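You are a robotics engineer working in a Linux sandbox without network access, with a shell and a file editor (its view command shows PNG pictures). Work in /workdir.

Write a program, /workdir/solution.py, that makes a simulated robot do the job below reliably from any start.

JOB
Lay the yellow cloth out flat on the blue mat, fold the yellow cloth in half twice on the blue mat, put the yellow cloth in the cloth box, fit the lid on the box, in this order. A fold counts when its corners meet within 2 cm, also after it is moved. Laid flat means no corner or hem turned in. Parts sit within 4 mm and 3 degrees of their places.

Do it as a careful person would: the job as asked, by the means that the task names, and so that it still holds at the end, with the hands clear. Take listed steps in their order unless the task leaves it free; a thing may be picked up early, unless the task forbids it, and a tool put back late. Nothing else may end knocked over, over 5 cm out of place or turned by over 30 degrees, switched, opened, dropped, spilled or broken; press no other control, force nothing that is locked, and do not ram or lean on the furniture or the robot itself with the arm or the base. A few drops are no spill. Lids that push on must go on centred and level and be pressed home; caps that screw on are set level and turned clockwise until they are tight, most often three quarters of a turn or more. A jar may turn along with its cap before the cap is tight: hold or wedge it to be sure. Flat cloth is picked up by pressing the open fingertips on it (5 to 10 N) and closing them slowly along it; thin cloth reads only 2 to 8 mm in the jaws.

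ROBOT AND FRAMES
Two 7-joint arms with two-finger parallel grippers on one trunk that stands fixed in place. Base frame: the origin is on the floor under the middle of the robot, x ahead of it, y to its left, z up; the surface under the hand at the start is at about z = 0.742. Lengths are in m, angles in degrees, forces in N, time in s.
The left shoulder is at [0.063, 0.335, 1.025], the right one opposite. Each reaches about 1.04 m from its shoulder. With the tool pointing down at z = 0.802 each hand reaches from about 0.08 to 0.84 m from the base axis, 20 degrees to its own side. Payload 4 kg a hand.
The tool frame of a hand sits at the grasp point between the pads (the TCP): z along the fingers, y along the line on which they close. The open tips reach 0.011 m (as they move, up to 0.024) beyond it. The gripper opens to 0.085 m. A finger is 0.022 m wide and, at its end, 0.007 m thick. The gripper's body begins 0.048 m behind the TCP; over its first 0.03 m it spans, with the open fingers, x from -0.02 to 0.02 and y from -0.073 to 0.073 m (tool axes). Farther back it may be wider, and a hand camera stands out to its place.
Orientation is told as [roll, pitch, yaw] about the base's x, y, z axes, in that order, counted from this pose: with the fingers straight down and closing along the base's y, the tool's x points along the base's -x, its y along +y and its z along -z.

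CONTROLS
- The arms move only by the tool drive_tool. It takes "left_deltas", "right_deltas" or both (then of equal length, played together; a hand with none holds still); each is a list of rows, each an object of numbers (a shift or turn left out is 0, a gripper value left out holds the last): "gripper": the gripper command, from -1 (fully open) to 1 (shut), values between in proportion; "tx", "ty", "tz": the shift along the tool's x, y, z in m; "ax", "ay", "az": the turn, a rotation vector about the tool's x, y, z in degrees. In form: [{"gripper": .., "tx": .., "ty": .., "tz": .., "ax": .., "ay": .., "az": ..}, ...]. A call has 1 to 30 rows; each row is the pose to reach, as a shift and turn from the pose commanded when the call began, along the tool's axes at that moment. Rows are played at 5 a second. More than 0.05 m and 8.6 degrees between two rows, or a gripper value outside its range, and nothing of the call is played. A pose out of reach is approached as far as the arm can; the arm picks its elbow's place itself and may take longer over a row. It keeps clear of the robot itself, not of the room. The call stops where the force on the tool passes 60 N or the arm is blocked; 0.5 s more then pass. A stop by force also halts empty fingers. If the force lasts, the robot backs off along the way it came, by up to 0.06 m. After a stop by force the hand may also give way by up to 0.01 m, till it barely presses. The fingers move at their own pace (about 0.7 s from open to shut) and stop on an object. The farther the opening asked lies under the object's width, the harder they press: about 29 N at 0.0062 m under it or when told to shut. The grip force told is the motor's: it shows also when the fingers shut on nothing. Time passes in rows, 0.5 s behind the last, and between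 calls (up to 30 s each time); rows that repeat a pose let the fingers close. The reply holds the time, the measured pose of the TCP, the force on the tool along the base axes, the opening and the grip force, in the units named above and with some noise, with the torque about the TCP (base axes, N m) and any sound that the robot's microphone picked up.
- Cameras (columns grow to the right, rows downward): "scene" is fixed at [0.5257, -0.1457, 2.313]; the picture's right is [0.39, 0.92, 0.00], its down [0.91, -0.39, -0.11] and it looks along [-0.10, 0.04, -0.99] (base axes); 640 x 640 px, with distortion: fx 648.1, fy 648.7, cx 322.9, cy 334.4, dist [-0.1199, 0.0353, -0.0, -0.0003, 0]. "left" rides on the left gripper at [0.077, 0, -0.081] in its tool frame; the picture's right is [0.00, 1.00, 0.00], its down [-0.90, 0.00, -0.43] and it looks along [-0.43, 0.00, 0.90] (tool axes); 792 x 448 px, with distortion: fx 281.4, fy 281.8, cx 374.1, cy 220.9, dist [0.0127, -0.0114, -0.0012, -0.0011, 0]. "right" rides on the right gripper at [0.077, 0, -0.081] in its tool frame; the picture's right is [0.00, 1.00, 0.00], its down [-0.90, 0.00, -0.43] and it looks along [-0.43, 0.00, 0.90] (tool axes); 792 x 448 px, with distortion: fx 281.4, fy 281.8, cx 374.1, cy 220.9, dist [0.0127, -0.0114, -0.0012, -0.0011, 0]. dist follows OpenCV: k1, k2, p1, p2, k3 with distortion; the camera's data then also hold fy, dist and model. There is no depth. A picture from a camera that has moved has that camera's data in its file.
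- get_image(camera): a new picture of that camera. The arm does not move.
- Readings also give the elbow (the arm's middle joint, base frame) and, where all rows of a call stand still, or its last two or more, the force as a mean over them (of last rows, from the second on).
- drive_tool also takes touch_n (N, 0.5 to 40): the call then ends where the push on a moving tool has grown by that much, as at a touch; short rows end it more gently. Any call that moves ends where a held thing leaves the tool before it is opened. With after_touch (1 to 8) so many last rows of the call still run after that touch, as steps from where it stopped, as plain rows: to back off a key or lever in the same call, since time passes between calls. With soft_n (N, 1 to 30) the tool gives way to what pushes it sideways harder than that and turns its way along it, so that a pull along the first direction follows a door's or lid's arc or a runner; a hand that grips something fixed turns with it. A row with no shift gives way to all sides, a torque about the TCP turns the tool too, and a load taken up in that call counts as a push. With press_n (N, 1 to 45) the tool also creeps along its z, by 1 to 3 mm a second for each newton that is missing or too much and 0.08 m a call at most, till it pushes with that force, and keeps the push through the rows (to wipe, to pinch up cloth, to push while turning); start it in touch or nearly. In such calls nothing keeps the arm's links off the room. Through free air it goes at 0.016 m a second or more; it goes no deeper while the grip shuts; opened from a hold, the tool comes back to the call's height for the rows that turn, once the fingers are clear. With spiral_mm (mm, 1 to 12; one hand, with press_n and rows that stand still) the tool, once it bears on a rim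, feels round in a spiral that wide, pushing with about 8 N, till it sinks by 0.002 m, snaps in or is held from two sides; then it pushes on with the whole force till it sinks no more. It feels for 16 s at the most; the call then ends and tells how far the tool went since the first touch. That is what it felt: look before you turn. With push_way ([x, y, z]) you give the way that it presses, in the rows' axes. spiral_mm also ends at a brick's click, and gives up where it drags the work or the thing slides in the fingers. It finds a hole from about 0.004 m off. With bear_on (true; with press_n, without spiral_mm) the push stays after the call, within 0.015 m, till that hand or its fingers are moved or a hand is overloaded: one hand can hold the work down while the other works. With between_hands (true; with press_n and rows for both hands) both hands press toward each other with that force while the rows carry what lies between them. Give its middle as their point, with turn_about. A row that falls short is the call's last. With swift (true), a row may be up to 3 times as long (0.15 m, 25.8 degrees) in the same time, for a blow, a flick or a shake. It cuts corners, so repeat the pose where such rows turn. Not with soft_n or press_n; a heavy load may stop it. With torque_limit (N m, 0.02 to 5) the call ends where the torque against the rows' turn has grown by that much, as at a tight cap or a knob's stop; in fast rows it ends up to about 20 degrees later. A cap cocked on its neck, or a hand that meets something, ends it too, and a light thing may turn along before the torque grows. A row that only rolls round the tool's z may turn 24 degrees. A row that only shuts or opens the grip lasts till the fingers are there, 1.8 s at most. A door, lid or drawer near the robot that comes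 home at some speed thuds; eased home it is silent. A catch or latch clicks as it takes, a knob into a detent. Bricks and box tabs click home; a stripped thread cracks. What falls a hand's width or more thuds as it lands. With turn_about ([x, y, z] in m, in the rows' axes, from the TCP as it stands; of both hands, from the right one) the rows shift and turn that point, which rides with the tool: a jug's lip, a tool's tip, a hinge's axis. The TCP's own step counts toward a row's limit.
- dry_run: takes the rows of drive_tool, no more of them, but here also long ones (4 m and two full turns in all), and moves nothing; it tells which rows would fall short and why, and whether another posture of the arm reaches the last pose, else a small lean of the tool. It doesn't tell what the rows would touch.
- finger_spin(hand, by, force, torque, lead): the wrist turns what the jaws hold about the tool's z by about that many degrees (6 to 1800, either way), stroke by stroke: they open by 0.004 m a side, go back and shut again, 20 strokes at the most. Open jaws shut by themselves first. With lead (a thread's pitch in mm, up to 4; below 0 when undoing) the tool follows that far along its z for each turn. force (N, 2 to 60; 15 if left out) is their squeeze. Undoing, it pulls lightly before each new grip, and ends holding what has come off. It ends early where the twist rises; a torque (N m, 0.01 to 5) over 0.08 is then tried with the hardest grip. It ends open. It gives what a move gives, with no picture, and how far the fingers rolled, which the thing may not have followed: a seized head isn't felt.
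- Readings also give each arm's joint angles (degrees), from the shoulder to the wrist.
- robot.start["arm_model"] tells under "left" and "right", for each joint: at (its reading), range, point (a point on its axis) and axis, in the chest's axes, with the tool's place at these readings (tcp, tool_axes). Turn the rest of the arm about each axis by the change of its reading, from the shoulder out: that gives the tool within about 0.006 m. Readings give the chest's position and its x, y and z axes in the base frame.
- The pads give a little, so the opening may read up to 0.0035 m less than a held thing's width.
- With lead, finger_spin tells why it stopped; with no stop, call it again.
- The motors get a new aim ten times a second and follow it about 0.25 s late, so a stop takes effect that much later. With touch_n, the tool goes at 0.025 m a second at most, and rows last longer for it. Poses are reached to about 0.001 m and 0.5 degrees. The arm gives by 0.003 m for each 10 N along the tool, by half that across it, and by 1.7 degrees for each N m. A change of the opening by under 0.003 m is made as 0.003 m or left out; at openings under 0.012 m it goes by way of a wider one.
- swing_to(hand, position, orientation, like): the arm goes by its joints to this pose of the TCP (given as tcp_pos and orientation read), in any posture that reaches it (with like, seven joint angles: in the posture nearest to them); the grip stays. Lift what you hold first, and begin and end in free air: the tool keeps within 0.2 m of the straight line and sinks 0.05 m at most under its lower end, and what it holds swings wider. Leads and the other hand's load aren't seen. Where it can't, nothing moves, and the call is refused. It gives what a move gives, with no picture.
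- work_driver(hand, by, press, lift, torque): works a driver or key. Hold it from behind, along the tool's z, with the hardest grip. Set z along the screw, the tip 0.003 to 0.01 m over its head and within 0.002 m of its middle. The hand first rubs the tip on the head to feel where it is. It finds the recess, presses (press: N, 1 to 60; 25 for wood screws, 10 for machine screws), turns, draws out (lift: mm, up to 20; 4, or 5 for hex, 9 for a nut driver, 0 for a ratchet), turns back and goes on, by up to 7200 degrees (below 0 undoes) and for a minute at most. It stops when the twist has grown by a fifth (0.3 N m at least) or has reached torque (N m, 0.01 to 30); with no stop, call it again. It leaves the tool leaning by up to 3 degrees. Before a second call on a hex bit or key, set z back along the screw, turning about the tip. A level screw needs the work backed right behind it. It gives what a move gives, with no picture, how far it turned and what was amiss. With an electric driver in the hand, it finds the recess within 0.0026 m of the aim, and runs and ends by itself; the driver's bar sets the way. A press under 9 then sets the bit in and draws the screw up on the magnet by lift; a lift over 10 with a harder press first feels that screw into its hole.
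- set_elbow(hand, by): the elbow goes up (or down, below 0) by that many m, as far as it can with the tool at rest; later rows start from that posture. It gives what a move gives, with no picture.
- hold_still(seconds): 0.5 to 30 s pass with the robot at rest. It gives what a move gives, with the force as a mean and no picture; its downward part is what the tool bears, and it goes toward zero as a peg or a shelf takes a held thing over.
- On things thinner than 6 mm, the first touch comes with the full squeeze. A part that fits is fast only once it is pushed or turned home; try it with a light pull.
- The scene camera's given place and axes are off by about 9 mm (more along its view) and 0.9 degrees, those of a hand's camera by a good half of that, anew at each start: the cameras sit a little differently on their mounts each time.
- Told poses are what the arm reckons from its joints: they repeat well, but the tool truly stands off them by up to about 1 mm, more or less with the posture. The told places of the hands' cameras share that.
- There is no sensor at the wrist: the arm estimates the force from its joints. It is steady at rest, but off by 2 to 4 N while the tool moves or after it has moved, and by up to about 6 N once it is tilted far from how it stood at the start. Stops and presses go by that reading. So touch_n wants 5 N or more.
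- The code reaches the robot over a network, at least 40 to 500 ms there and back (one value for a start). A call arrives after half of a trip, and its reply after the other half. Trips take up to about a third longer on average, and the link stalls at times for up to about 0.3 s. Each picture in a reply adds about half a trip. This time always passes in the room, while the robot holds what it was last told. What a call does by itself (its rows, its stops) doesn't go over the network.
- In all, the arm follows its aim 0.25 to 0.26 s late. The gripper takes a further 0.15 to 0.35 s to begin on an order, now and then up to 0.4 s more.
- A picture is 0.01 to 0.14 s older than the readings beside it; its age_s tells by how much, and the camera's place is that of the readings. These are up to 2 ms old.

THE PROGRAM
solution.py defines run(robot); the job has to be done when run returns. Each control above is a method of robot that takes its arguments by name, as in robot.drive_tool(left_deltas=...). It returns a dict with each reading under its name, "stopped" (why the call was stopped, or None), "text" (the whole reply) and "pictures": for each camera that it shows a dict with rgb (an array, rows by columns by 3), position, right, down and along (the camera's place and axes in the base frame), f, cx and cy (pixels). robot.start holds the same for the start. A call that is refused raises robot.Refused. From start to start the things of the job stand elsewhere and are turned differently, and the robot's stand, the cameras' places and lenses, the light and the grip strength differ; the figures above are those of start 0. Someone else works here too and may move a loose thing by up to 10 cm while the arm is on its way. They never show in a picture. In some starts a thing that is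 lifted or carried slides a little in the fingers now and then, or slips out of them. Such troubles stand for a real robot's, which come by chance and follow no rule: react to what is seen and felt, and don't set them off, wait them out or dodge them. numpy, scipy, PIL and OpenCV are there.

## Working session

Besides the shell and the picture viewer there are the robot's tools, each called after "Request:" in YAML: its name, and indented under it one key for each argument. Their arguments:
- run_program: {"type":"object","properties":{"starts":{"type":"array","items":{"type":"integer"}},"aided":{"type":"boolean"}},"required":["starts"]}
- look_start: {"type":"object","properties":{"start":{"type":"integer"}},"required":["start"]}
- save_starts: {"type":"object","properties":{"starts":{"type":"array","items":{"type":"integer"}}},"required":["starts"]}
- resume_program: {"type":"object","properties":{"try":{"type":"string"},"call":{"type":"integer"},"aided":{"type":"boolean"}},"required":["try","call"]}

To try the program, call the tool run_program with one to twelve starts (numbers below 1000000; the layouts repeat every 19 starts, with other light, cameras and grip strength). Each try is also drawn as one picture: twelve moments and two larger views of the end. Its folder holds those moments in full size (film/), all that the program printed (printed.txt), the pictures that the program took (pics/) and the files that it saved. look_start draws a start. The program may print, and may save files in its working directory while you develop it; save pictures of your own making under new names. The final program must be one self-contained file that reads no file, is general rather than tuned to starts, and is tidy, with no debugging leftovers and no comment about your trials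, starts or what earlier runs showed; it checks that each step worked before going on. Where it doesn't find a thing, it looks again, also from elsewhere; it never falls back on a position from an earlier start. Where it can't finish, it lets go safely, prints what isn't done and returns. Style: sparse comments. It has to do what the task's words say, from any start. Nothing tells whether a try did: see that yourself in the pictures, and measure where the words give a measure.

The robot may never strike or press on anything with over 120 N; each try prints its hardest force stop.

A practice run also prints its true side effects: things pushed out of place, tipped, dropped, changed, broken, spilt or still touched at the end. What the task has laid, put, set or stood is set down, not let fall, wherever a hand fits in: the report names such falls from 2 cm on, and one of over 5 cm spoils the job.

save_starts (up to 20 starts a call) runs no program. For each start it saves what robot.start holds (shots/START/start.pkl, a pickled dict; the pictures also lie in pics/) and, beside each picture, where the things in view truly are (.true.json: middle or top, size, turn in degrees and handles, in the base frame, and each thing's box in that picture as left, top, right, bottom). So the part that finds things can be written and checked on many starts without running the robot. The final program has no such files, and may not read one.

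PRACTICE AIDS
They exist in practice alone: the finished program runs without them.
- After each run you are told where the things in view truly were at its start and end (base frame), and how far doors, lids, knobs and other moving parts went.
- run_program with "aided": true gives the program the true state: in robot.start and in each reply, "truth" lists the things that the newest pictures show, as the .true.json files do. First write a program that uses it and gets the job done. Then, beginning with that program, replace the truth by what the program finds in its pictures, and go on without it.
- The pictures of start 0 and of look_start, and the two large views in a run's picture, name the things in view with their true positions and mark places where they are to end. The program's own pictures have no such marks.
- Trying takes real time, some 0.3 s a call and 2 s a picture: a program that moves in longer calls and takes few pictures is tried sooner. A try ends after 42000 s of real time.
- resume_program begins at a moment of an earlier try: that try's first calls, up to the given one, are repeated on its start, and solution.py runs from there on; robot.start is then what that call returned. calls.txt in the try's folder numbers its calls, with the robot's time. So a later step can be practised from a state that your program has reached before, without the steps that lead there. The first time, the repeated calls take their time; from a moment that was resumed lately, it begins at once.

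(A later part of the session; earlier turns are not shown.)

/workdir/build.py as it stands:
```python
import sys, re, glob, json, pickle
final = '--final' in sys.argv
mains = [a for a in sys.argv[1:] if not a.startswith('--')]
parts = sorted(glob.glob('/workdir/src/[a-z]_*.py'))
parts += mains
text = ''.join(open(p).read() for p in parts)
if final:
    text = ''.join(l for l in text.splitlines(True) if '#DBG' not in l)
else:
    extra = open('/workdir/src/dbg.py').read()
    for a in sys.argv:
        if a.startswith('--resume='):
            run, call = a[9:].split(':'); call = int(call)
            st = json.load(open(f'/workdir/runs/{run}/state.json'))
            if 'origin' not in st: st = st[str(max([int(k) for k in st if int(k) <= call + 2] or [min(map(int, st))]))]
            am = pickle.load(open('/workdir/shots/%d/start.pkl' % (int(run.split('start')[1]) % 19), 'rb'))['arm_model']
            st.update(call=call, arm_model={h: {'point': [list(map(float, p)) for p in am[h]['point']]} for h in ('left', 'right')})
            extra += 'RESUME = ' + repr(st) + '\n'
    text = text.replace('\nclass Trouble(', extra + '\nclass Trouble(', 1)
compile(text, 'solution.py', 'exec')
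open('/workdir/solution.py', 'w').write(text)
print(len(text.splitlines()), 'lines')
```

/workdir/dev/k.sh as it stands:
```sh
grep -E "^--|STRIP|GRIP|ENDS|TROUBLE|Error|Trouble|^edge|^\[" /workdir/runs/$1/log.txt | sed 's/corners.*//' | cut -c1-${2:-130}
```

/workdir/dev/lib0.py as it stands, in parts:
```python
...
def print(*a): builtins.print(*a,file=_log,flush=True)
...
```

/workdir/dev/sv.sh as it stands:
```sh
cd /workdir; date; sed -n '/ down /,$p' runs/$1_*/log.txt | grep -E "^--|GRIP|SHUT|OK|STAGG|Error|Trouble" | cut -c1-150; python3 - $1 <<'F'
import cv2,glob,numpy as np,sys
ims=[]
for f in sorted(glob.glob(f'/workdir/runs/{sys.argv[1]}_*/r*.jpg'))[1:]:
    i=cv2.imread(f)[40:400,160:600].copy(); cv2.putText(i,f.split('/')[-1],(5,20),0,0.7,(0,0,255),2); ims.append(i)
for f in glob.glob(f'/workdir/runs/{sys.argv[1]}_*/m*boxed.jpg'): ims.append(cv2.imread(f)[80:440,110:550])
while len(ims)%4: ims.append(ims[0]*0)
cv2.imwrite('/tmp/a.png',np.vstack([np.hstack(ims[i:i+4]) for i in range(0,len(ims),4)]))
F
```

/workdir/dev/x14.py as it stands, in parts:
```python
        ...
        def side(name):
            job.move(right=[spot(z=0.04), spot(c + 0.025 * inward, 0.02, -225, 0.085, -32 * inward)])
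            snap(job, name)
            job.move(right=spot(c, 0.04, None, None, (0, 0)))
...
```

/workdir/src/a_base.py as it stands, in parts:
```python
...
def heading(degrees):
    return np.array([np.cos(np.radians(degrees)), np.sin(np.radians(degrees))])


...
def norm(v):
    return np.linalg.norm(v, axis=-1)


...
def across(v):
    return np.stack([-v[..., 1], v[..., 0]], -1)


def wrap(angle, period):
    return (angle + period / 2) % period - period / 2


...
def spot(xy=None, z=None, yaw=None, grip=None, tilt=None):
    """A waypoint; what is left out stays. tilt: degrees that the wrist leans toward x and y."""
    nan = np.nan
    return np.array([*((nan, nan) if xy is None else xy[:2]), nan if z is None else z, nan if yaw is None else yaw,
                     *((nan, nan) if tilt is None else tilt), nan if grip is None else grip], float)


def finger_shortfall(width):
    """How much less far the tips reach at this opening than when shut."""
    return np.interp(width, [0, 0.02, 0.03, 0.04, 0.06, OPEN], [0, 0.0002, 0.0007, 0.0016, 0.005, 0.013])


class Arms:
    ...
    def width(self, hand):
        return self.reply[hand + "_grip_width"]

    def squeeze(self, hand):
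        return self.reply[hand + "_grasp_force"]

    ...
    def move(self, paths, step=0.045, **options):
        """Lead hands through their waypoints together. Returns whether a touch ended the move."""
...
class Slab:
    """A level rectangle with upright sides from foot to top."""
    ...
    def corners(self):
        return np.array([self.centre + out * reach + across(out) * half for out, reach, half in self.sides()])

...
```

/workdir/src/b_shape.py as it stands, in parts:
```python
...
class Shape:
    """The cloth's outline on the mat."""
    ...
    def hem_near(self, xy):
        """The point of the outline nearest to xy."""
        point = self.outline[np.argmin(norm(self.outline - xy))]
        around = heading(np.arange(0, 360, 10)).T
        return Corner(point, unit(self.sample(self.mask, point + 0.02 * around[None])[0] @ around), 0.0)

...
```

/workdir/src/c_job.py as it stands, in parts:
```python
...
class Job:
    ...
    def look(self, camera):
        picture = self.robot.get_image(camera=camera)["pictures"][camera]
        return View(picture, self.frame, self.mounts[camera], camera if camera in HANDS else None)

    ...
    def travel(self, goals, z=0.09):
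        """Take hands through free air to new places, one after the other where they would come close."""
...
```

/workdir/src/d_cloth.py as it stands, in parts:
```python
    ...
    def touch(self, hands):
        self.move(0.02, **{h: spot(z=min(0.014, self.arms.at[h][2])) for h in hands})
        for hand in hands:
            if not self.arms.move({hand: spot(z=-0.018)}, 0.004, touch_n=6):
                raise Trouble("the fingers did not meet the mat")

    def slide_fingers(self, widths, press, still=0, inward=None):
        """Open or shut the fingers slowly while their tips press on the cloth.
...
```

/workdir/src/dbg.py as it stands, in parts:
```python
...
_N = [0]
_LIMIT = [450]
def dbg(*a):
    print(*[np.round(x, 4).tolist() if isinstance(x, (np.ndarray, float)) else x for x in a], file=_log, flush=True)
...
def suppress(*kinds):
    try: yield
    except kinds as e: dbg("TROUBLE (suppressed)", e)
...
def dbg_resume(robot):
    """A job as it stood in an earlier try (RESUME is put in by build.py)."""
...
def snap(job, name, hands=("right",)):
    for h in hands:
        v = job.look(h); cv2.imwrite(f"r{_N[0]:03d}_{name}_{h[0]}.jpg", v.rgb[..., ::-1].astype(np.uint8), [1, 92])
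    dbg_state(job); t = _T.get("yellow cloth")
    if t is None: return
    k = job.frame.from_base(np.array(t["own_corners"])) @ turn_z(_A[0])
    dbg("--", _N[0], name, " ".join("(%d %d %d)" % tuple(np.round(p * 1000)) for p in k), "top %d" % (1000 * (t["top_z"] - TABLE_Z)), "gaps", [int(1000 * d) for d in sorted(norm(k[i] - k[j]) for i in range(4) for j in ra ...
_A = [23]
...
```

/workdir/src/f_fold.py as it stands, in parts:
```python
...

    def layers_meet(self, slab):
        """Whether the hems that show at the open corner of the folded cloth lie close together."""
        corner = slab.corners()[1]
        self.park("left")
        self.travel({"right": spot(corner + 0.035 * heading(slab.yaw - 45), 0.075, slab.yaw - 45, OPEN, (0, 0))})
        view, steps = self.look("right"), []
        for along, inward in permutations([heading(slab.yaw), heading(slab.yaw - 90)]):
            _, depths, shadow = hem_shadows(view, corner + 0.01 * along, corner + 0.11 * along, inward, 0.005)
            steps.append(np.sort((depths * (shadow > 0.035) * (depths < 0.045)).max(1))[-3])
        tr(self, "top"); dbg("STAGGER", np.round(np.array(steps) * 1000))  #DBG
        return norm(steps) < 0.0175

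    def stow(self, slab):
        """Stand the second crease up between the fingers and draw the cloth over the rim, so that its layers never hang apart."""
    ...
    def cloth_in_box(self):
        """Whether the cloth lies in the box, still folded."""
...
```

```bash
cd /workdir; cp -r src dev/src_v8; cat > dev/x46.py <<'F'

def run(robot):
    job = self = dbg_resume(robot); arms = job.arms; _LIMIT[0] = _N[0] + 120
    try:
        arms.at["right"][3] = -180 + wrap(arms.at["right"][3] + 180, 360); arms.at["left"][3] = wrap(arms.at["left"][3], 360)
        yaw = arms.at["right"][3] + 180; body = heading(yaw + 90); _A[0] = yaw
        edge = arms.at["right"][:2] - 0.03 * body
        snap(self, "first")
        for name, aside, bite, roll in TRIALS:
            w0 = bite + 0.0105
            self.move(0.03, right=spot(edge + aside * across(body) + 0.03 * body, 0.07, grip=w0, tilt=(0, 0)))
            xy = Shape([self.look("right")]).hem_near(edge + aside * across(body)).xy
            pin = xy + bite * body
            t0 = -np.degrees(0.0022 / w0)
            self.move(0.03, right=spot(pin - w0 / 2 * body, 0.03, tilt=t0 * body))
            self.touch(["right"])
            z = arms.at["right"][2] - 0.003 + 0.0011 + finger_shortfall(w0)
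            def at(w, t, grip=None):
                return spot(pin - w / 2 * np.cos(np.radians(t)) * body, z - finger_shortfall(w) + (w / 2 + 0.005 * (t > 0)) * np.sin(np.radians(t)), grip=w if grip is None else grip, tilt=t * body)
            ws = np.linspace(w0, 0.015, 1 + round((w0 - 0.015) / 0.004))
            ts = [np.interp(bite - w, *roll(t0)) for w in ws]
            self.move(right=[at(w, t) for w, t in zip(ws, ts)]); snap(self, name + "15")
            with suppress(Slipped):
                self.move(right=[at(0.015, 0), at(0.0075, 0, 0.015), spot(grip=0)])
            with suppress(Slipped):
                self.move(0.01, right=[spot(z=0.015, grip=0), spot()])
            snap(self, name + "lift"); dbg("GRIP", name, arms.width("right"), arms.squeeze("right"))
            with suppress(Slipped):
                self.move(0.01, right=[spot(z=0.008), spot(pin - 0.02 * body, 0.006, grip=0.03), spot(pin - 0.025 * body, 0.004, grip=0.045)])
            self.move(0.02, right=spot(z=0.05, grip=0.045))
    except Exception:
        dbg(_tb.format_exc()); print(_tb.format_exc()[-60:])
flat = lambda t0: ((0, 1), (t0, t0))
roll = lambda t0: ((0.001, 0.012), (t0, 16))
TRIALS = [("roll30", 0, 0.0305, roll), ("b22", 0.04, 0.022, flat), ("b14", -0.04, 0.014, flat), ("b30", 0, 0.0305, flat)]
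F
python3 build.py dev/x46.py --resume=089_start42:150; sed -n 148,153p runs/089_start42/calls.txt | cut -c1-120
```

```text
1643 lines
148 339.5 s drive_tool
149 339.8 s get_image
150 345.1 s drive_tool
151 345.5 s get_image
152 346.9 s drive_tool
153 348.1 s drive_tool
```

Request:
resume_program:
  try: "089_start42"
  call: 150
  aided: true

```text
start 42: the program ran to its end; ended at 417 s after 49 calls; force stops 0; side effects: none; picture: runs/090_start42/film.png
truly, at the start (base frame, m): yellow cloth middle [0.494, -0.106, 0.762], its own corners [[0.462, -0.06, 0.744], [0.386, -0.131, 0.75], [0.467, -0.173, 0.743], [0.639, -0.023, 0.743]], 27% lying open; blue mat top [0.572, -0.089, 0.742], turned 177.0 degrees; cloth box top [0.509, -0.431, 0.746], turned -93.0 degrees; box lid middle [0.579, 0.255, 0.761], turned 173.0 degrees; cloth box middle [0.509, -0.431, 0.764], turned -93.0 degrees
truly, at the end (base frame, m): yellow cloth middle [0.551, -0.094, 0.745], its own corners [[0.45, -0.05, 0.748], [0.459, -0.021, 0.743], [0.45, -0.019, 0.745], [0.456, -0.022, 0.75]], 26% lying open; blue mat top [0.572, -0.089, 0.742], turned 177.0 degrees; cloth box top [0.509, -0.431, 0.746], turned -93.0 degrees; box lid middle [0.512, 0.345, 0.761], turned 177.0 degrees; cloth box middle [0.509, -0.431, 0.764], turned -93.0 degrees; flanged steel tube middle [0.567, 0.563, 0.77], turned -93.0 degrees; short steel stub middle [0.487, 0.561, 0.758], turned -93.0 degrees; small copper blank middle [0.67, 0.54, 0.77], turned -3.0 degrees; flanged steel tube middle [0.501, 0.636, 0.77], turned -93.0 degrees; bronze bellows middle [0.581, 0.637, 0.777], turned -93.0 degrees; small copper blank middle [0.672, 0.584, 0.77], turned -3.0 degrees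; large steel blank middle [0.674, 0.628, 0.777], turned -3.0 degrees
```

```bash
cd /workdir; sed -i "s|sed -n '/ down /,\$p' runs/\$1_\*/log.txt|cat runs/\$1_*/log.txt|" dev/sv.sh; bash dev/sv.sh 090
```

```text
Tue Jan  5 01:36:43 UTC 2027
-- 151 first (-95 96 7) (-101 94 1) (-110 98 3) (-104 92 8) top 22 gaps [7, 8, 9, 10, 10, 16]
-- 158 roll3015 (-95 95 7) (-101 93 1) (-110 98 3) (-104 92 8) top 23 gaps [7, 8, 9, 9, 10, 16]
-- 161 roll30lift (-95 96 7) (-101 94 1) (-110 98 3) (-104 92 8) top 28 gaps [7, 8, 9, 10, 10, 16]
GRIP roll30 0.0108 25.5
-- 170 b2215 (-105 75 7) (-100 87 1) (-109 90 3) (-104 85 9) top 19 gaps [9, 9, 9, 10, 14, 16]
-- 173 b22lift (-108 72 7) (-99 89 1) (-108 92 3) (-102 88 9) top 30 gaps [8, 9, 10, 17, 20, 20]
GRIP b22 0.002 10.3
-- 182 b1415 (-108 72 7) (-99 89 1) (-108 92 3) (-102 88 9) top 23 gaps [8, 9, 10, 17, 20, 20]
-- 185 b14lift (-108 72 7) (-99 89 1) (-108 92 3) (-102 88 9) top 22 gaps [8, 9, 10, 17, 20, 20]
GRIP b14 0.0004 25.3
-- 194 b3015 (-108 65 6) (-97 88 1) (-106 92 3) (-100 87 9) top 24 gaps [8, 8, 9, 24, 26, 27]
-- 197 b30lift (-108 65 6) (-97 89 1) (-105 93 3) (-100 87 8) top 41 gaps [7, 8, 9, 24, 27, 28]
GRIP b30 0.0024 25.6
```

View /tmp/a.png

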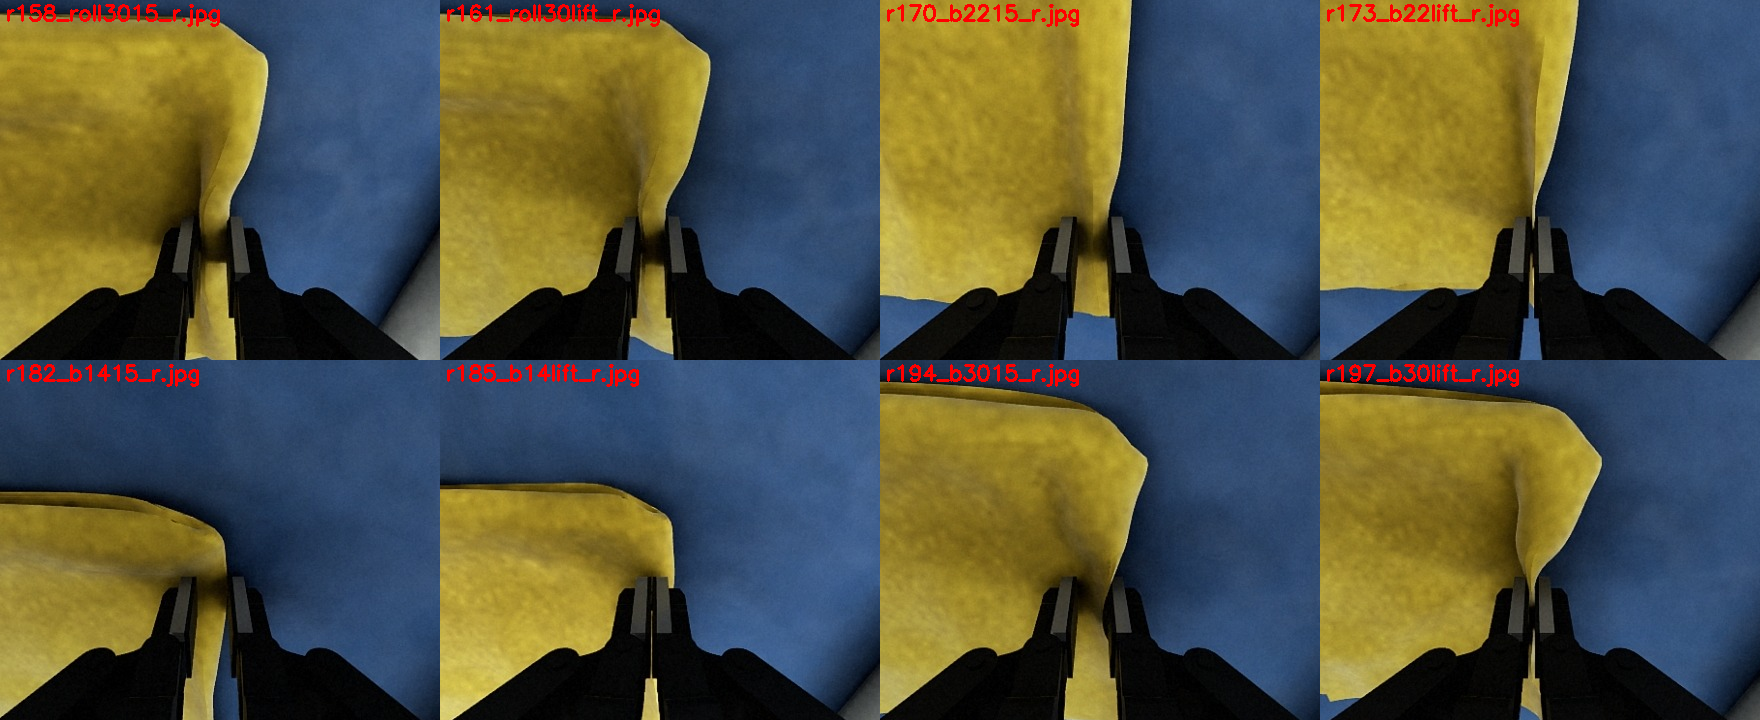

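```bash
cd /workdir; python3 - <<'F'
import sys; sys.path.insert(0,'dev'); from ed import *
sub(F,'''    def layers_meet(self, slab):
        """Whether the hems that show at the open corner of the folded cloth lie close together."""''','''    def stagger(self, slab):
        """How far the hems that show at the open corner of the folded cloth lie apart, at its left and at its near side."""''')
sub(F,'''        return norm(steps) < 0.0175
''','''        return np.array(steps)

    def even_up(self, slab, step):
        """Pin the lower layers where they show at the left side, and draw the top layer toward the pinning finger."""
        out, width = heading(slab.yaw + 90), max(0.03, step + 0.008)
        xy = slab.corners()[1] + 0.04 * heading(slab.yaw) - (0.007 + width / 2) * out
        self.travel({"right": spot(xy, 0.07, slab.yaw - 180, width, 3 * out)}, 0.07)
        self.touch(["right"])
        self.slide_fingers({"right": width - (step - 0.006)}, 0.002, out)
        snap(self, "even")  #DBG
        self.move(0.02, right=spot(z=0.06))

    def layers_meet(self, slab):
        for _ in range(3):
            steps = self.stagger(slab)
            if steps[0] < 0.013:
                break
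            self.even_up(slab, steps[0])
        return norm(steps) < 0.0175
''')
F
cat > dev/x47.py <<'F'

def run(robot):
    job = self = dbg_resume(robot); arms = job.arms; _LIMIT[0] = _N[0] + 120
    try:
        arms.at["right"][3] = -180 + wrap(arms.at["right"][3] + 180, 360); arms.at["left"][3] = wrap(arms.at["left"][3], 360)
        yaw = arms.at["right"][3] + 180; body = heading(yaw + 90); _A[0] = yaw
        self.stow(Slab(arms.at["right"][:2] + 0.06 * body, yaw, 0.18, 0, 0))
        dbg("OK", self.cloth_in_box())
    except Exception:
        dbg(_tb.format_exc()); print(_tb.format_exc()[-60:])
F
python3 build.py dev/x47.py --resume=089_start42:150
```

```text
1636 lines
```

Request:
resume_program:
  try: "089_start42"
  call: 150
  aided: true

```text
start 42: the program ran to its end; ended at 416 s after 31 calls; force stops 0; side effects: none; picture: runs/091_start42/film.png
truly, at the start (base frame, m): yellow cloth middle [0.494, -0.106, 0.762], its own corners [[0.462, -0.06, 0.744], [0.386, -0.131, 0.75], [0.467, -0.173, 0.743], [0.639, -0.023, 0.743]], 27% lying open; blue mat top [0.572, -0.089, 0.742], turned 177.0 degrees; cloth box top [0.509, -0.431, 0.746], turned -93.0 degrees; box lid middle [0.579, 0.255, 0.761], turned 173.0 degrees; cloth box middle [0.509, -0.431, 0.764], turned -93.0 degrees
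truly, at the end (base frame, m): yellow cloth middle [0.503, -0.431, 0.749], its own corners [[0.418, -0.352, 0.753], [0.424, -0.342, 0.747], [0.419, -0.341, 0.749], [0.425, -0.344, 0.756]], 26% lying open; blue mat top [0.572, -0.089, 0.742], turned 177.0 degrees; cloth box top [0.509, -0.431, 0.746], turned -93.0 degrees; box lid middle [0.512, 0.345, 0.761], turned 177.0 degrees; cloth box middle [0.509, -0.431, 0.764], turned -93.0 degrees; flanged steel tube middle [0.567, 0.563, 0.77], turned -93.0 degrees; short steel stub middle [0.487, 0.561, 0.758], turned -93.0 degrees; small copper blank middle [0.67, 0.54, 0.77], turned -3.0 degrees; flanged steel tube middle [0.501, 0.636, 0.77], turned -93.0 degrees; bronze bellows middle [0.581, 0.637, 0.777], turned -93.0 degrees; small copper blank middle [0.672, 0.584, 0.77], turned -3.0 degrees; large steel blank middle [0.674, 0.628, 0.777], turned -3.0 degrees
```

```bash
cd /workdir; sed -i "s|r\*.jpg'))\[1:\]|r*.jpg'))|" dev/sv.sh; bash dev/sv.sh 091; tail -22 runs/091*/log.txt | grep "#" | cut -c1-170
```

```text
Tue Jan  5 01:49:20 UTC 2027
SHUT r:2.8/8
GRIP 0 r:2.4/8
-- 160 gather (-99 89 7) (-101 95 1) (-110 99 3) (-104 93 8) top 39 gaps [6, 7, 8, 9, 10, 15]
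-- 161 drawn (-125 17 7) (-118 29 1) (-126 35 3) (-122 29 9) top 60 gaps [14, 18]
-- 162 drawn (-206 -242 11) (-194 -220 5) (-199 -218 7) (-194 -222 14) top 47 gaps [25, 25]
-- 166 released (-205 -239 10) (-194 -219 5) (-199 -217 7) (-194 -221 14) top 24 gaps [23, 23]
-- 172 top (-141 -282 10) (-135 -260 5) (-140 -259 7) (-134 -262 14) top 24 gaps [23, 23]
STAGGER [23.0, 4.0]
-- 177 even (-141 -268 12) (-134 -261 5) (-140 -260 9) (-134 -261 10) top 24 gaps [5, 6, 7, 8, 10, 12]
-- 181 top (-140 -270 11) (-135 -260 5) (-140 -259 7) (-134 -262 14) top 24 gaps [11, 13]
STAGGER [11.0, 4.0]
OK True
    #166 t=386.2 r [-0.0454, -0.4204, 0.0602] err 0.0011 yaw -180 F [0.7, -3.3, -0.7] w 0.0304 0.1 q [-30, 38, -13, 97, 11, 45, 10] 
    #167 t=391.9 r [-0.0459, -0.3436, 0.2694] err 0.0012 yaw -19 F [0.3, -1.3, 1.0] w 0.0852 0.0 q [-47, 32, -59, 80, 27, 83, 147] 
    #170 t=394.4 l [-0.0999, 0.4304, 0.3004] err 0.0006 yaw 14 F [-3.3, -1.4, -0.8] w 0.0844 0.0 q [-31, 22, -43, 81, 15, 82, 157] 
    #171 t=396.6 r [-0.1171, -0.2807, 0.0755] err 0.0016 yaw -45 F [0.8, -0.6, -0.5] w 0.0852 0.0 q [-36, 35, -45, 114, 34, 46, 104] 
    #173 t=401.9 r [-0.1001, -0.2803, 0.07] err 0.0011 yaw -180 F [-0.3, -2.1, -1.7] w 0.0308 0.1 q [-6, 29, -4, 112, 8, 39, -7] 
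    #174 t=403.3 r [-0.1004, -0.2796, 0.0137] err 0.0005 yaw -180 F [0.6, -1.2, 0.0] w 0.0308 0.1 q [-4, 36, -2, 115, 9, 30, -8] 
    #175 t=404.9 r [-0.0995, -0.2796, 0.0061] err 0.0242 yaw -180 F [-0.7, -1.1, 3.1] w 0.0308 0.3 q [-4, 37, -2, 115, 9, 28, -9] stopped in row 4 (right hand): the force
    #176 t=407.1 r [-0.0997, -0.2722, 0.0061] err 0.0012 yaw -180 F [-0.6, -2.8, 3.9] w 0.0136 0.0 q [-3, 37, -2, 115, 9, 28, -10] 
    #178 t=409.2 r [-0.101, -0.2718, 0.0598] err 0.0015 yaw -180 F [0.4, -1.7, -1.6] w 0.0136 0.1 q [-4, 30, -3, 113, 8, 37, -8] 
    #179 t=410.4 l [-0.0999, 0.4304, 0.3004] err 0.0006 yaw 14 F [-2.2, -1.3, 0.9] w 0.0844 0.1 q [-31, 22, -43, 81, 15, 82, 157] 
    #180 t=415.2 r [-0.1162, -0.2819, 0.0743] err 0.0008 yaw -45 F [-0.6, -0.4, 0.8] w 0.0852 0.1 q [-35, 34, -42, 114, 33, 44, 106] 
```

View /tmp/a.png

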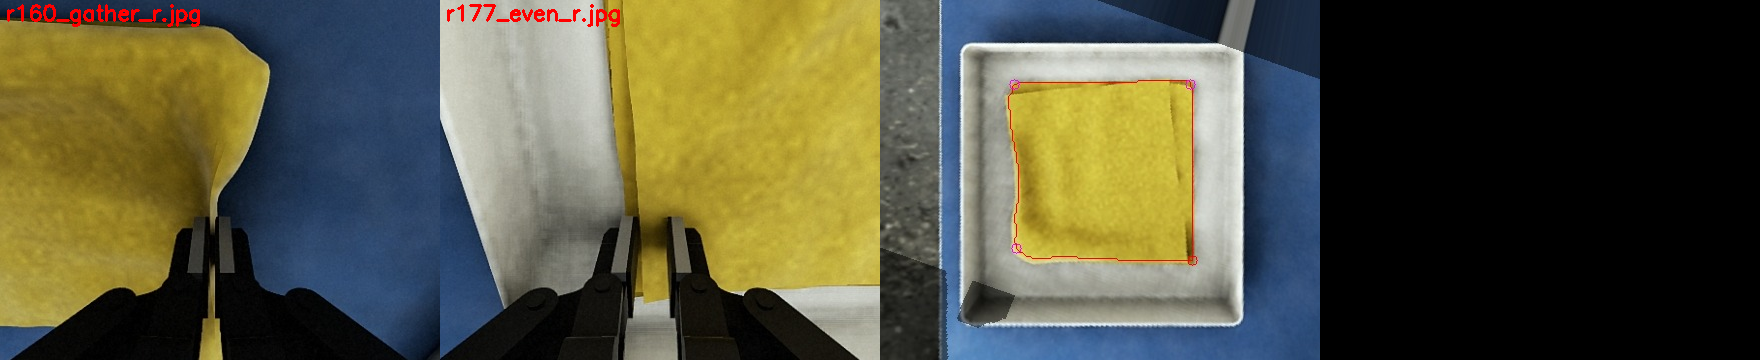

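```bash
cd /workdir; for s in 41 43 45 46; do echo == $s; tac runs/089_start$s/log.txt | sed '/STEP the first fold/q' | tac | grep -E "^--|STAGG|HEMLEN" | cut -c1-110; done 2>/dev/null | head -70; grep STAGG runs/089_start50/log.txt;  grep -E "^--" runs/089_start46/log.txt | sed -n '3,16p' | cut -c1-110
```

```text
== 41
-- 203 pinch (119 -133 2) (97 221 1) (-210 222 1) (-204 -132 4) top 28 gaps []
-- 204 up (-86 -105 20) (60 214 23) (64 222 29) (-107 -84 23) top 198 gaps [10, 29]
-- 205 hang (-162 -112 24) (-177 239 28) (-177 248 33) (-190 -103 28) top 202 gaps [9, 30]
-- 206 down (-108 -115 1) (-104 241 1) (-103 247 2) (-108 -106 6) top 25 gaps [6, 9]
-- 212 drag (-103 -116 1) (-103 240 1) (-103 245 2) (-103 -109 6) top 10 gaps [5, 9]
-- 219 drag (-103 -116 1) (-103 240 1) (-92 243 2) (-91 -108 5) top 17 gaps [11, 14]
HEMLEN 356
-- 229 pinch (-107 -98 1) (-104 226 1) (-92 232 2) (-94 -90 5) top 34 gaps [13, 15]
-- 230 up (-111 68 23) (-105 73 22) (-92 74 22) (-88 45 28) top 201 gaps [32, 32]
-- 231 hang (-111 222 28) (-104 236 28) (-91 237 27) (-87 201 33) top 206 gaps [36, 39]
-- 232 down (-108 101 1) (-105 106 2) (-94 108 3) (-85 99 1) top 29 gaps [21, 22]
-- 239 top (-109 97 1) (-106 102 3) (-95 103 3) (-86 96 1) top 23 gaps [21, 23]
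STAGGER [0.0, 13.0]
-- 249 gather (-109 97 1) (-106 98 4) (-97 98 4) (-86 96 1) top 31 gaps [4, 8, 11, 12, 19, 23]
-- 250 drawn (-124 52 1) (-121 52 4) (-113 47 5) (-104 40 1) top 51 gaps [20, 23]
-- 251 drawn (-251 -178 6) (-249 -179 8) (-243 -184 9) (-231 -187 5) top 36 gaps [20, 22]
-- 255 released (-251 -178 5) (-249 -179 7) (-243 -183 8) (-231 -187 5) top 28 gaps [20, 22]
-- 261 top (-139 -274 5) (-137 -275 7) (-129 -275 8) (-117 -273 5) top 28 gaps [20, 22]
STAGGER [0.0, 10.0]
== 43
-- 399 pinch (117 -138 6) (-193 -132 1) (-203 222 5) (109 216 10) top 25 gaps []
-- 400 up (-93 -115 29) (-89 -93 26) (58 223 31) (62 203 26) top 195 gaps [21, 21]
-- 401 hang (-175 -121 33) (-179 -99 30) (-179 251 37) (-167 233 28) top 199 gaps [22, 23]
-- 402 down (-106 -119 1) (-108 -105 6) (-108 246 6) (-110 236 1) top 22 gaps [11, 15]
-- 408 drag (-102 -121 1) (-104 -106 4) (-109 245 6) (-111 235 1) top 19 gaps [11, 15]
-- 415 drag (-102 -120 1) (-93 -109 2) (-101 243 8) (-111 235 1) top 16 gaps [14, 14]
HEMLEN 356
-- 425 pinch (-107 -100 1) (-97 -90 2) (-103 229 9) (-114 223 1) top 37 gaps [14, 14]
-- 426 up (-117 52 24) (-108 48 42) (-96 77 18) (-108 61 21) top 200 gaps [33, 39]
-- 427 hang (-115 223 29) (-106 216 46) (-90 244 23) (-107 230 26) top 205 gaps [32, 39]
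-- 428 down (-104 107 3) (-95 73 2) (-86 116 8) (-105 109 4) top 31 gaps [36, 44]
-- 435 top (-105 103 3) (-95 70 2) (-86 112 8) (-106 103 4) top 30 gaps [35, 43]
STAGGER [0.0, 19.0]
== 45
-- 125 pinch (-222 201 1) (-218 -152 9) (103 -155 4) (100 202 1) top 29 gaps []
-- 126 up (-28 210 21) (-102 -132 23) (-81 -141 20) (-22 207 24) top 198 gaps [7, 23]
-- 127 hang (-179 232 26) (-197 -116 30) (-172 -124 26) (-172 230 28) top 202 gaps [7, 26]
-- 128 down (-101 237 4) (-110 -118 12) (-106 -121 1) (-93 236 1) top 26 gaps [8, 12]
-- 134 drag (-104 234 4) (-105 -120 12) (-102 -123 1) (-96 234 1) top 15 gaps [8, 11]
-- 141 drag (-89 236 1) (-94 -118 13) (-98 -122 1) (-94 234 1) top 13 gaps [5, 13]
-- 148 drag (-84 234 2) (-89 -117 12) (-98 -122 1) (-94 234 1) top 13 gaps [9, 15]
HEMLEN 354
-- 158 pinch (-83 221 1) (-93 -101 12) (-103 -105 1) (-93 218 1) top 34 gaps [10, 15]
-- 159 up (-82 62 23) (-78 33 27) (-91 53 20) (-91 57 21) top 202 gaps [27, 29]
-- 160 hang (-84 224 29) (-77 185 32) (-92 205 26) (-93 221 27) top 207 gaps [39, 40]
-- 161 down (-89 99 5) (-67 77 0) (-85 97 1) (-96 98 1) top 30 gaps [31, 35]
-- 169 top (-88 93 5) (-67 70 0) (-84 91 1) (-94 92 1) top 21 gaps [31, 35]
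STAGGER [0.0, 6.0]
-- 179 gather (-89 87 5) (-66 71 0) (-83 91 2) (-94 91 2) top 38 gaps [6, 7, 10, 25, 28, 33]
-- 180 drawn (-104 13 6) (-87 -5 0) (-98 19 3) (-106 19 2) top 59 gaps [26, 30]
-- 181 drawn (-166 -248 11) (-154 -244 5) (-157 -240 9) (-162 -241 9) top 44 gaps [12, 14]
-- 185 released (-165 -248 12) (-154 -244 5) (-157 -240 9) (-162 -241 9) top 27 gaps [11, 13]
-- 191 top (-122 -271 12) (-112 -266 5) (-116 -263 9) (-120 -265 9) top 27 gaps [11, 13]
STAGGER [9.0, 0.0]
== 46
-- 438 pinch (116 -132 1) (-200 -125 10) (-199 224 1) (120 220 1) top 28 gaps []
-- 439 up (-87 -107 24) (-102 -93 27) (15 226 25) (39 218 24) top 198 gaps [20, 25]
-- 440 hang (-170 -120 29) (-185 -112 32) (-187 228 33) (-158 228 29) top 203 gaps [17, 28]
-- 441 down (-93 -118 4) (-93 -115 13) (-89 233 4) (-78 234 7) top 26 gaps [9, 11]
-- 447 drag (-89 -119 4) (-90 -116 12) (-90 232 3) (-79 233 7) top 16 gaps [8, 11]
STAGGER [0.0, 8.0]
STAGGER [24.0, 0.0]
STAGGER [0.0, 4.0]
STAGGER [33.0, 0.0]
STAGGER [33.0, 3.0]
-- 121 pinch (119 -137 1) (-206 -136 1) (-205 221 8) (117 220 1) top 30 gaps []
-- 122 up (-64 -119 24) (-76 -114 22) (20 223 23) (40 219 25) top 199 gaps [13, 20]
-- 123 hang (-136 -121 29) (-160 -120 26) (-174 234 30) (-158 233 30) top 204 gaps [15, 23]
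-- 124 down (-82 -125 2) (-93 -124 3) (-93 232 11) (-82 232 1) top 27 gaps [10, 14]
-- 130 drag (-80 -124 2) (-91 -122 3) (-86 233 11) (-76 233 1) top 16 gaps [11, 14]
-- 137 drag (-79 -123 2) (-77 -119 3) (-74 233 10) (-74 234 1) top 10 gaps [4, 9]
-- 144 drag (-81 -121 3) (-73 -118 3) (-65 234 11) (-66 235 1) top 12 gaps [8, 10]
-- 151 drag (-81 -121 3) (-70 -119 3) (-60 233 12) (-66 235 1) top 14 gaps [10, 12]
-- 158 drag (-81 -121 3) (-70 -119 3) (-56 234 12) (-66 235 1) top 14 gaps [10, 14]
-- 169 pinch (-84 -103 2) (-73 -101 2) (-59 217 11) (-69 214 1) top 39 gaps [10, 14]
-- 170 up (-73 70 19) (-63 39 24) (-93 91 56) (-97 77 59) top 208 gaps [61, 68]
-- 171 hang (-73 226 25) (-61 200 28) (-93 247 61) (-98 229 63) top 214 gaps [58, 65]
-- 172 down (-63 100 1) (-60 89 1) (-89 72 10) (-91 67 1) top 34 gaps [38, 42]
-- 265 taut (42 -138 368) (97 -121 328) (1 126 312) (23 136 302) top 405 gaps [25, 70]
```

```bash
cd /workdir; cat dev/off.py dev/tops.py
```

```text
# offline helpers: load the sources, a run's state and its pictures
import glob,json,re,sys,types,os
src=''.join(open(f).read() for f in sorted(glob.glob('/workdir/src/[a-z]_*.py')))
src='\n'.join(l for l in src.split('\n') if '#DBG' not in l)
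exec(compile(src,'src','exec'))
def state(run,call=10**9):
    S=json.load(open(f'/workdir/runs/{run}/state.json')); k=max([int(c) for c in S if int(c)<=call] or [min(map(int,S))]); s=S[str(k)]
    fr=Frame(); fr.origin,fr.axes=np.array(s['origin']),np.array(s['axes']); return fr,s
def view(run,name):
    fr,s=state(run); cam=name.split('_')[1]
    p=json.load(open(f'/workdir/runs/{run}/pics/{name}.json')); p['rgb']=cv2.imread(f'/workdir/runs/{run}/pics/{name}.png')[...,::-1]
    return View(p,fr,np.array(s['mounts'][cam]),cam if cam!='scene' else None)
def pic_of(run,call):
    calls=[x.split() for x in open(f'/workdir/runs/{run}/calls.txt') if x[0].isdigit()]
    pics=sorted((p for p in glob.glob(f'/workdir/runs/{run}/pics/*.png') if '/000_' not in p),key=lambda p:int(os.path.basename(p).split('_')[0]))
    ks=[int(x[0]) for x in calls if x[3].startswith('get_image')][-len(pics):]
    return os.path.basename(pics[max(i for i,k in enumerate(ks) if k<=call)])[:-4]
def view_at(run,call): return view(run,pic_of(run,call))
import sys; sys.path.insert(0,'/workdir/dev')
from off import *
P=lambda l:np.array([[int(x) for x in m.split()] for m in re.findall(r'\((-?\d+ -?\d+ -?\d+)\)',l)])
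T=[]
for d in sorted(sum((glob.glob(f'/workdir/runs/{r}_*') for r in sys.argv[1:]),[])):
    run=os.path.basename(d); log=open(d+'/log.txt').read()
    for m in re.finditer(r'^-- (\d+) top (.*)',log,re.M):
        n=int(m[1]); k=P(m[2]); v=view_at(run,n); sh=Shape([v],0.005); eye,ax=v.pose()
        inw=-across(unit(ax[0,:2]))
        c=Corner(sh.outline[np.argmin(sh.outline@inw)],inw,1); c=sh.square_corner(c) or c
        G=max(norm(a-b) for a in k for b in k); txt=[]; S=[]
        for s in (-1,1):
            along,inn=heading(bearing(inw)+45*s),heading(bearing(inw)-45*s)
            e,dep,sha=hem_shadows(v,c.xy+0.01*along,c.xy+0.11*along,inn,0.005)
            st=(dep*(sha>0.035)*(dep<0.045)).max(1); S.append(np.median(st[1:8]))
            txt.append(' '.join('%2d'%round(x*1000) if x else ' .' for x in st)+' e%3d s%2d'%(1000*np.median(e),100*np.median(sha.max(1))))
        print('%2s %3d G%2d S%2d'%(run[9:],n,G,1000*np.hypot(*S)),' | '.join(txt))
```

```bash
cd /workdir; python3 dev/tops.py 089 091
```

```text
40 216 G19 S 4  5  5  5  . 44  4  4  5  7  7 e  1 s 5 |  .  .  .  .  6  .  .  .  .  . e  1 s 2
40 238 G25 S14  .  .  .  . 19  .  .  .  .  . e  2 s 2 | 21  . 19 18 17 15 14 13  . 11 e  1 s10
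41 239 G23 S10 13  . 13 13 12  .  . 10 11 11 e  1 s 6 |  .  .  .  .  .  .  .  .  .  . e  1 s 1
41 261 G22 S 9  9  9 10 10 10  .  .  . 10 11 e  0 s 6 |  .  .  .  2  .  .  .  .  .  . e  2 s 0
42 147 G15 S12 14 13 13 12 12 12 11  .  9  9 e  1 s 6 |  3  3 42  5  5  .  .  6  .  8 e  1 s 5
42 171 G19 S17  .  .  .  .  .  2  3  4  6  . e  2 s 2 | 20 25 20 19 17 16 15 16 16 13 e  0 s16
42 177 G19 S16  .  .  .  .  2  3  .  4  6  4 e  1 s 3 | 20 20 19 18 16 15 15 16 15 13 e  0 s14
42 331 G22 S16 27  5  4  5  8  4  . 12  9  8 e  1 s12 | 21 19 19 17 16 15 14 12 10  9 e  0 s13
43 435 G43 S19 19 20 19 20 21 19 17  . 14 14 e  1 s13 |  .  .  .  .  .  .  .  .  .  . e  2 s 1
44 200 G14 S 9 10  9 10 10  9  .  .  .  .  8 e  1 s 4 |  .  .  .  .  .  .  .  .  .  . e  1 s 1
44 222 G12 S 5  .  .  .  5  6  6  6  6  .  . e  0 s 4 |  6  .  .  .  2  2  .  .  .  2 e  0 s 1
45 169 G34 S 5  6  .  6  6 14  6  .  .  5  6 e  1 s 8 |  .  .  .  .  . 23  .  .  .  . e  1 s 2
45 191 G13 S 4  .  .  .  .  .  .  .  .  .  . e  1 s 2 | 10  9  9 21  .  5  5  .  .  4 e  1 s 5
47 245 G17 S 9 13 12 11 11 10  8  8  8  8  8 e  1 s13 |  .  .  .  .  .  .  .  .  .  . e  1 s 1
47 269 G23 S17  .  6  7  7  6  7  7  .  .  7 e  0 s 6 |  . 19 18 17 17 17 15 14 12 12 e  1 s 8
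47 275 G23 S17  .  6  7  7  6  7  7  .  7  8 e  0 s 7 |  . 18 18 17 17 16 15 13 12 12 e  3 s 8
48 159 G19 S10  9  8  9  9  8  8  7  7  6  . e  1 s13 |  9  9  9  8  9  7  6  6  5  4 e  1 s12
48 181 G11 S 7  7  6  7  7  6  5  .  .  .  6 e  1 s 6 |  7  7  5  5  5  5  4  5  4  . e  1 s13
49 158 G10 S 6  6  6  7  7  .  7  9  .  7  6 e  1 s 5 |  .  .  .  .  .  .  .  .  .  . e  1 s 2
49 181 G 6 S 0  .  .  .  .  .  .  6  .  .  5 e  1 s 3 |  .  .  .  .  .  .  .  .  .  . e  1 s 2
50 157 G18 S 0  9  8  9  8  .  .  .  .  6  5 e  1 s 3 |  .  .  .  .  .  .  .  .  .  . e  1 s 1
50 181 G28 S20  .  .  .  .  .  .  .  .  .  . e  2 s 1 | 24 25 25 23 21 19  . 16 16 15 e  1 s11
50 414 G12 S 0  .  .  .  .  .  .  .  4  5  6 e  1 s 1 |  .  .  .  .  .  .  .  .  .  . e  1 s 1
50 436 G63 S32  .  .  .  .  .  .  .  2  4  5 e  1 s 2 | 34 33 33 33 31 32  . 32 32  . e  1 s 4
50 442 G63 S32  .  .  .  .  .  .  .  2  4  5 e  1 s 2 | 33 33 33 32  . 32  . 32 32  . e  1 s 4
42 172 G23 S19  .  .  .  .  .  .  2  .  4  . e  1 s 2 | 23 28 23 21 19 17 16 17 18 15 e  1 s15
42 181 G12 S10  4  .  .  .  2  3  4  4  .  5 e  0 s 4 | 11 11 11 10 10  9 10 10 10  9 e  0 s16
```

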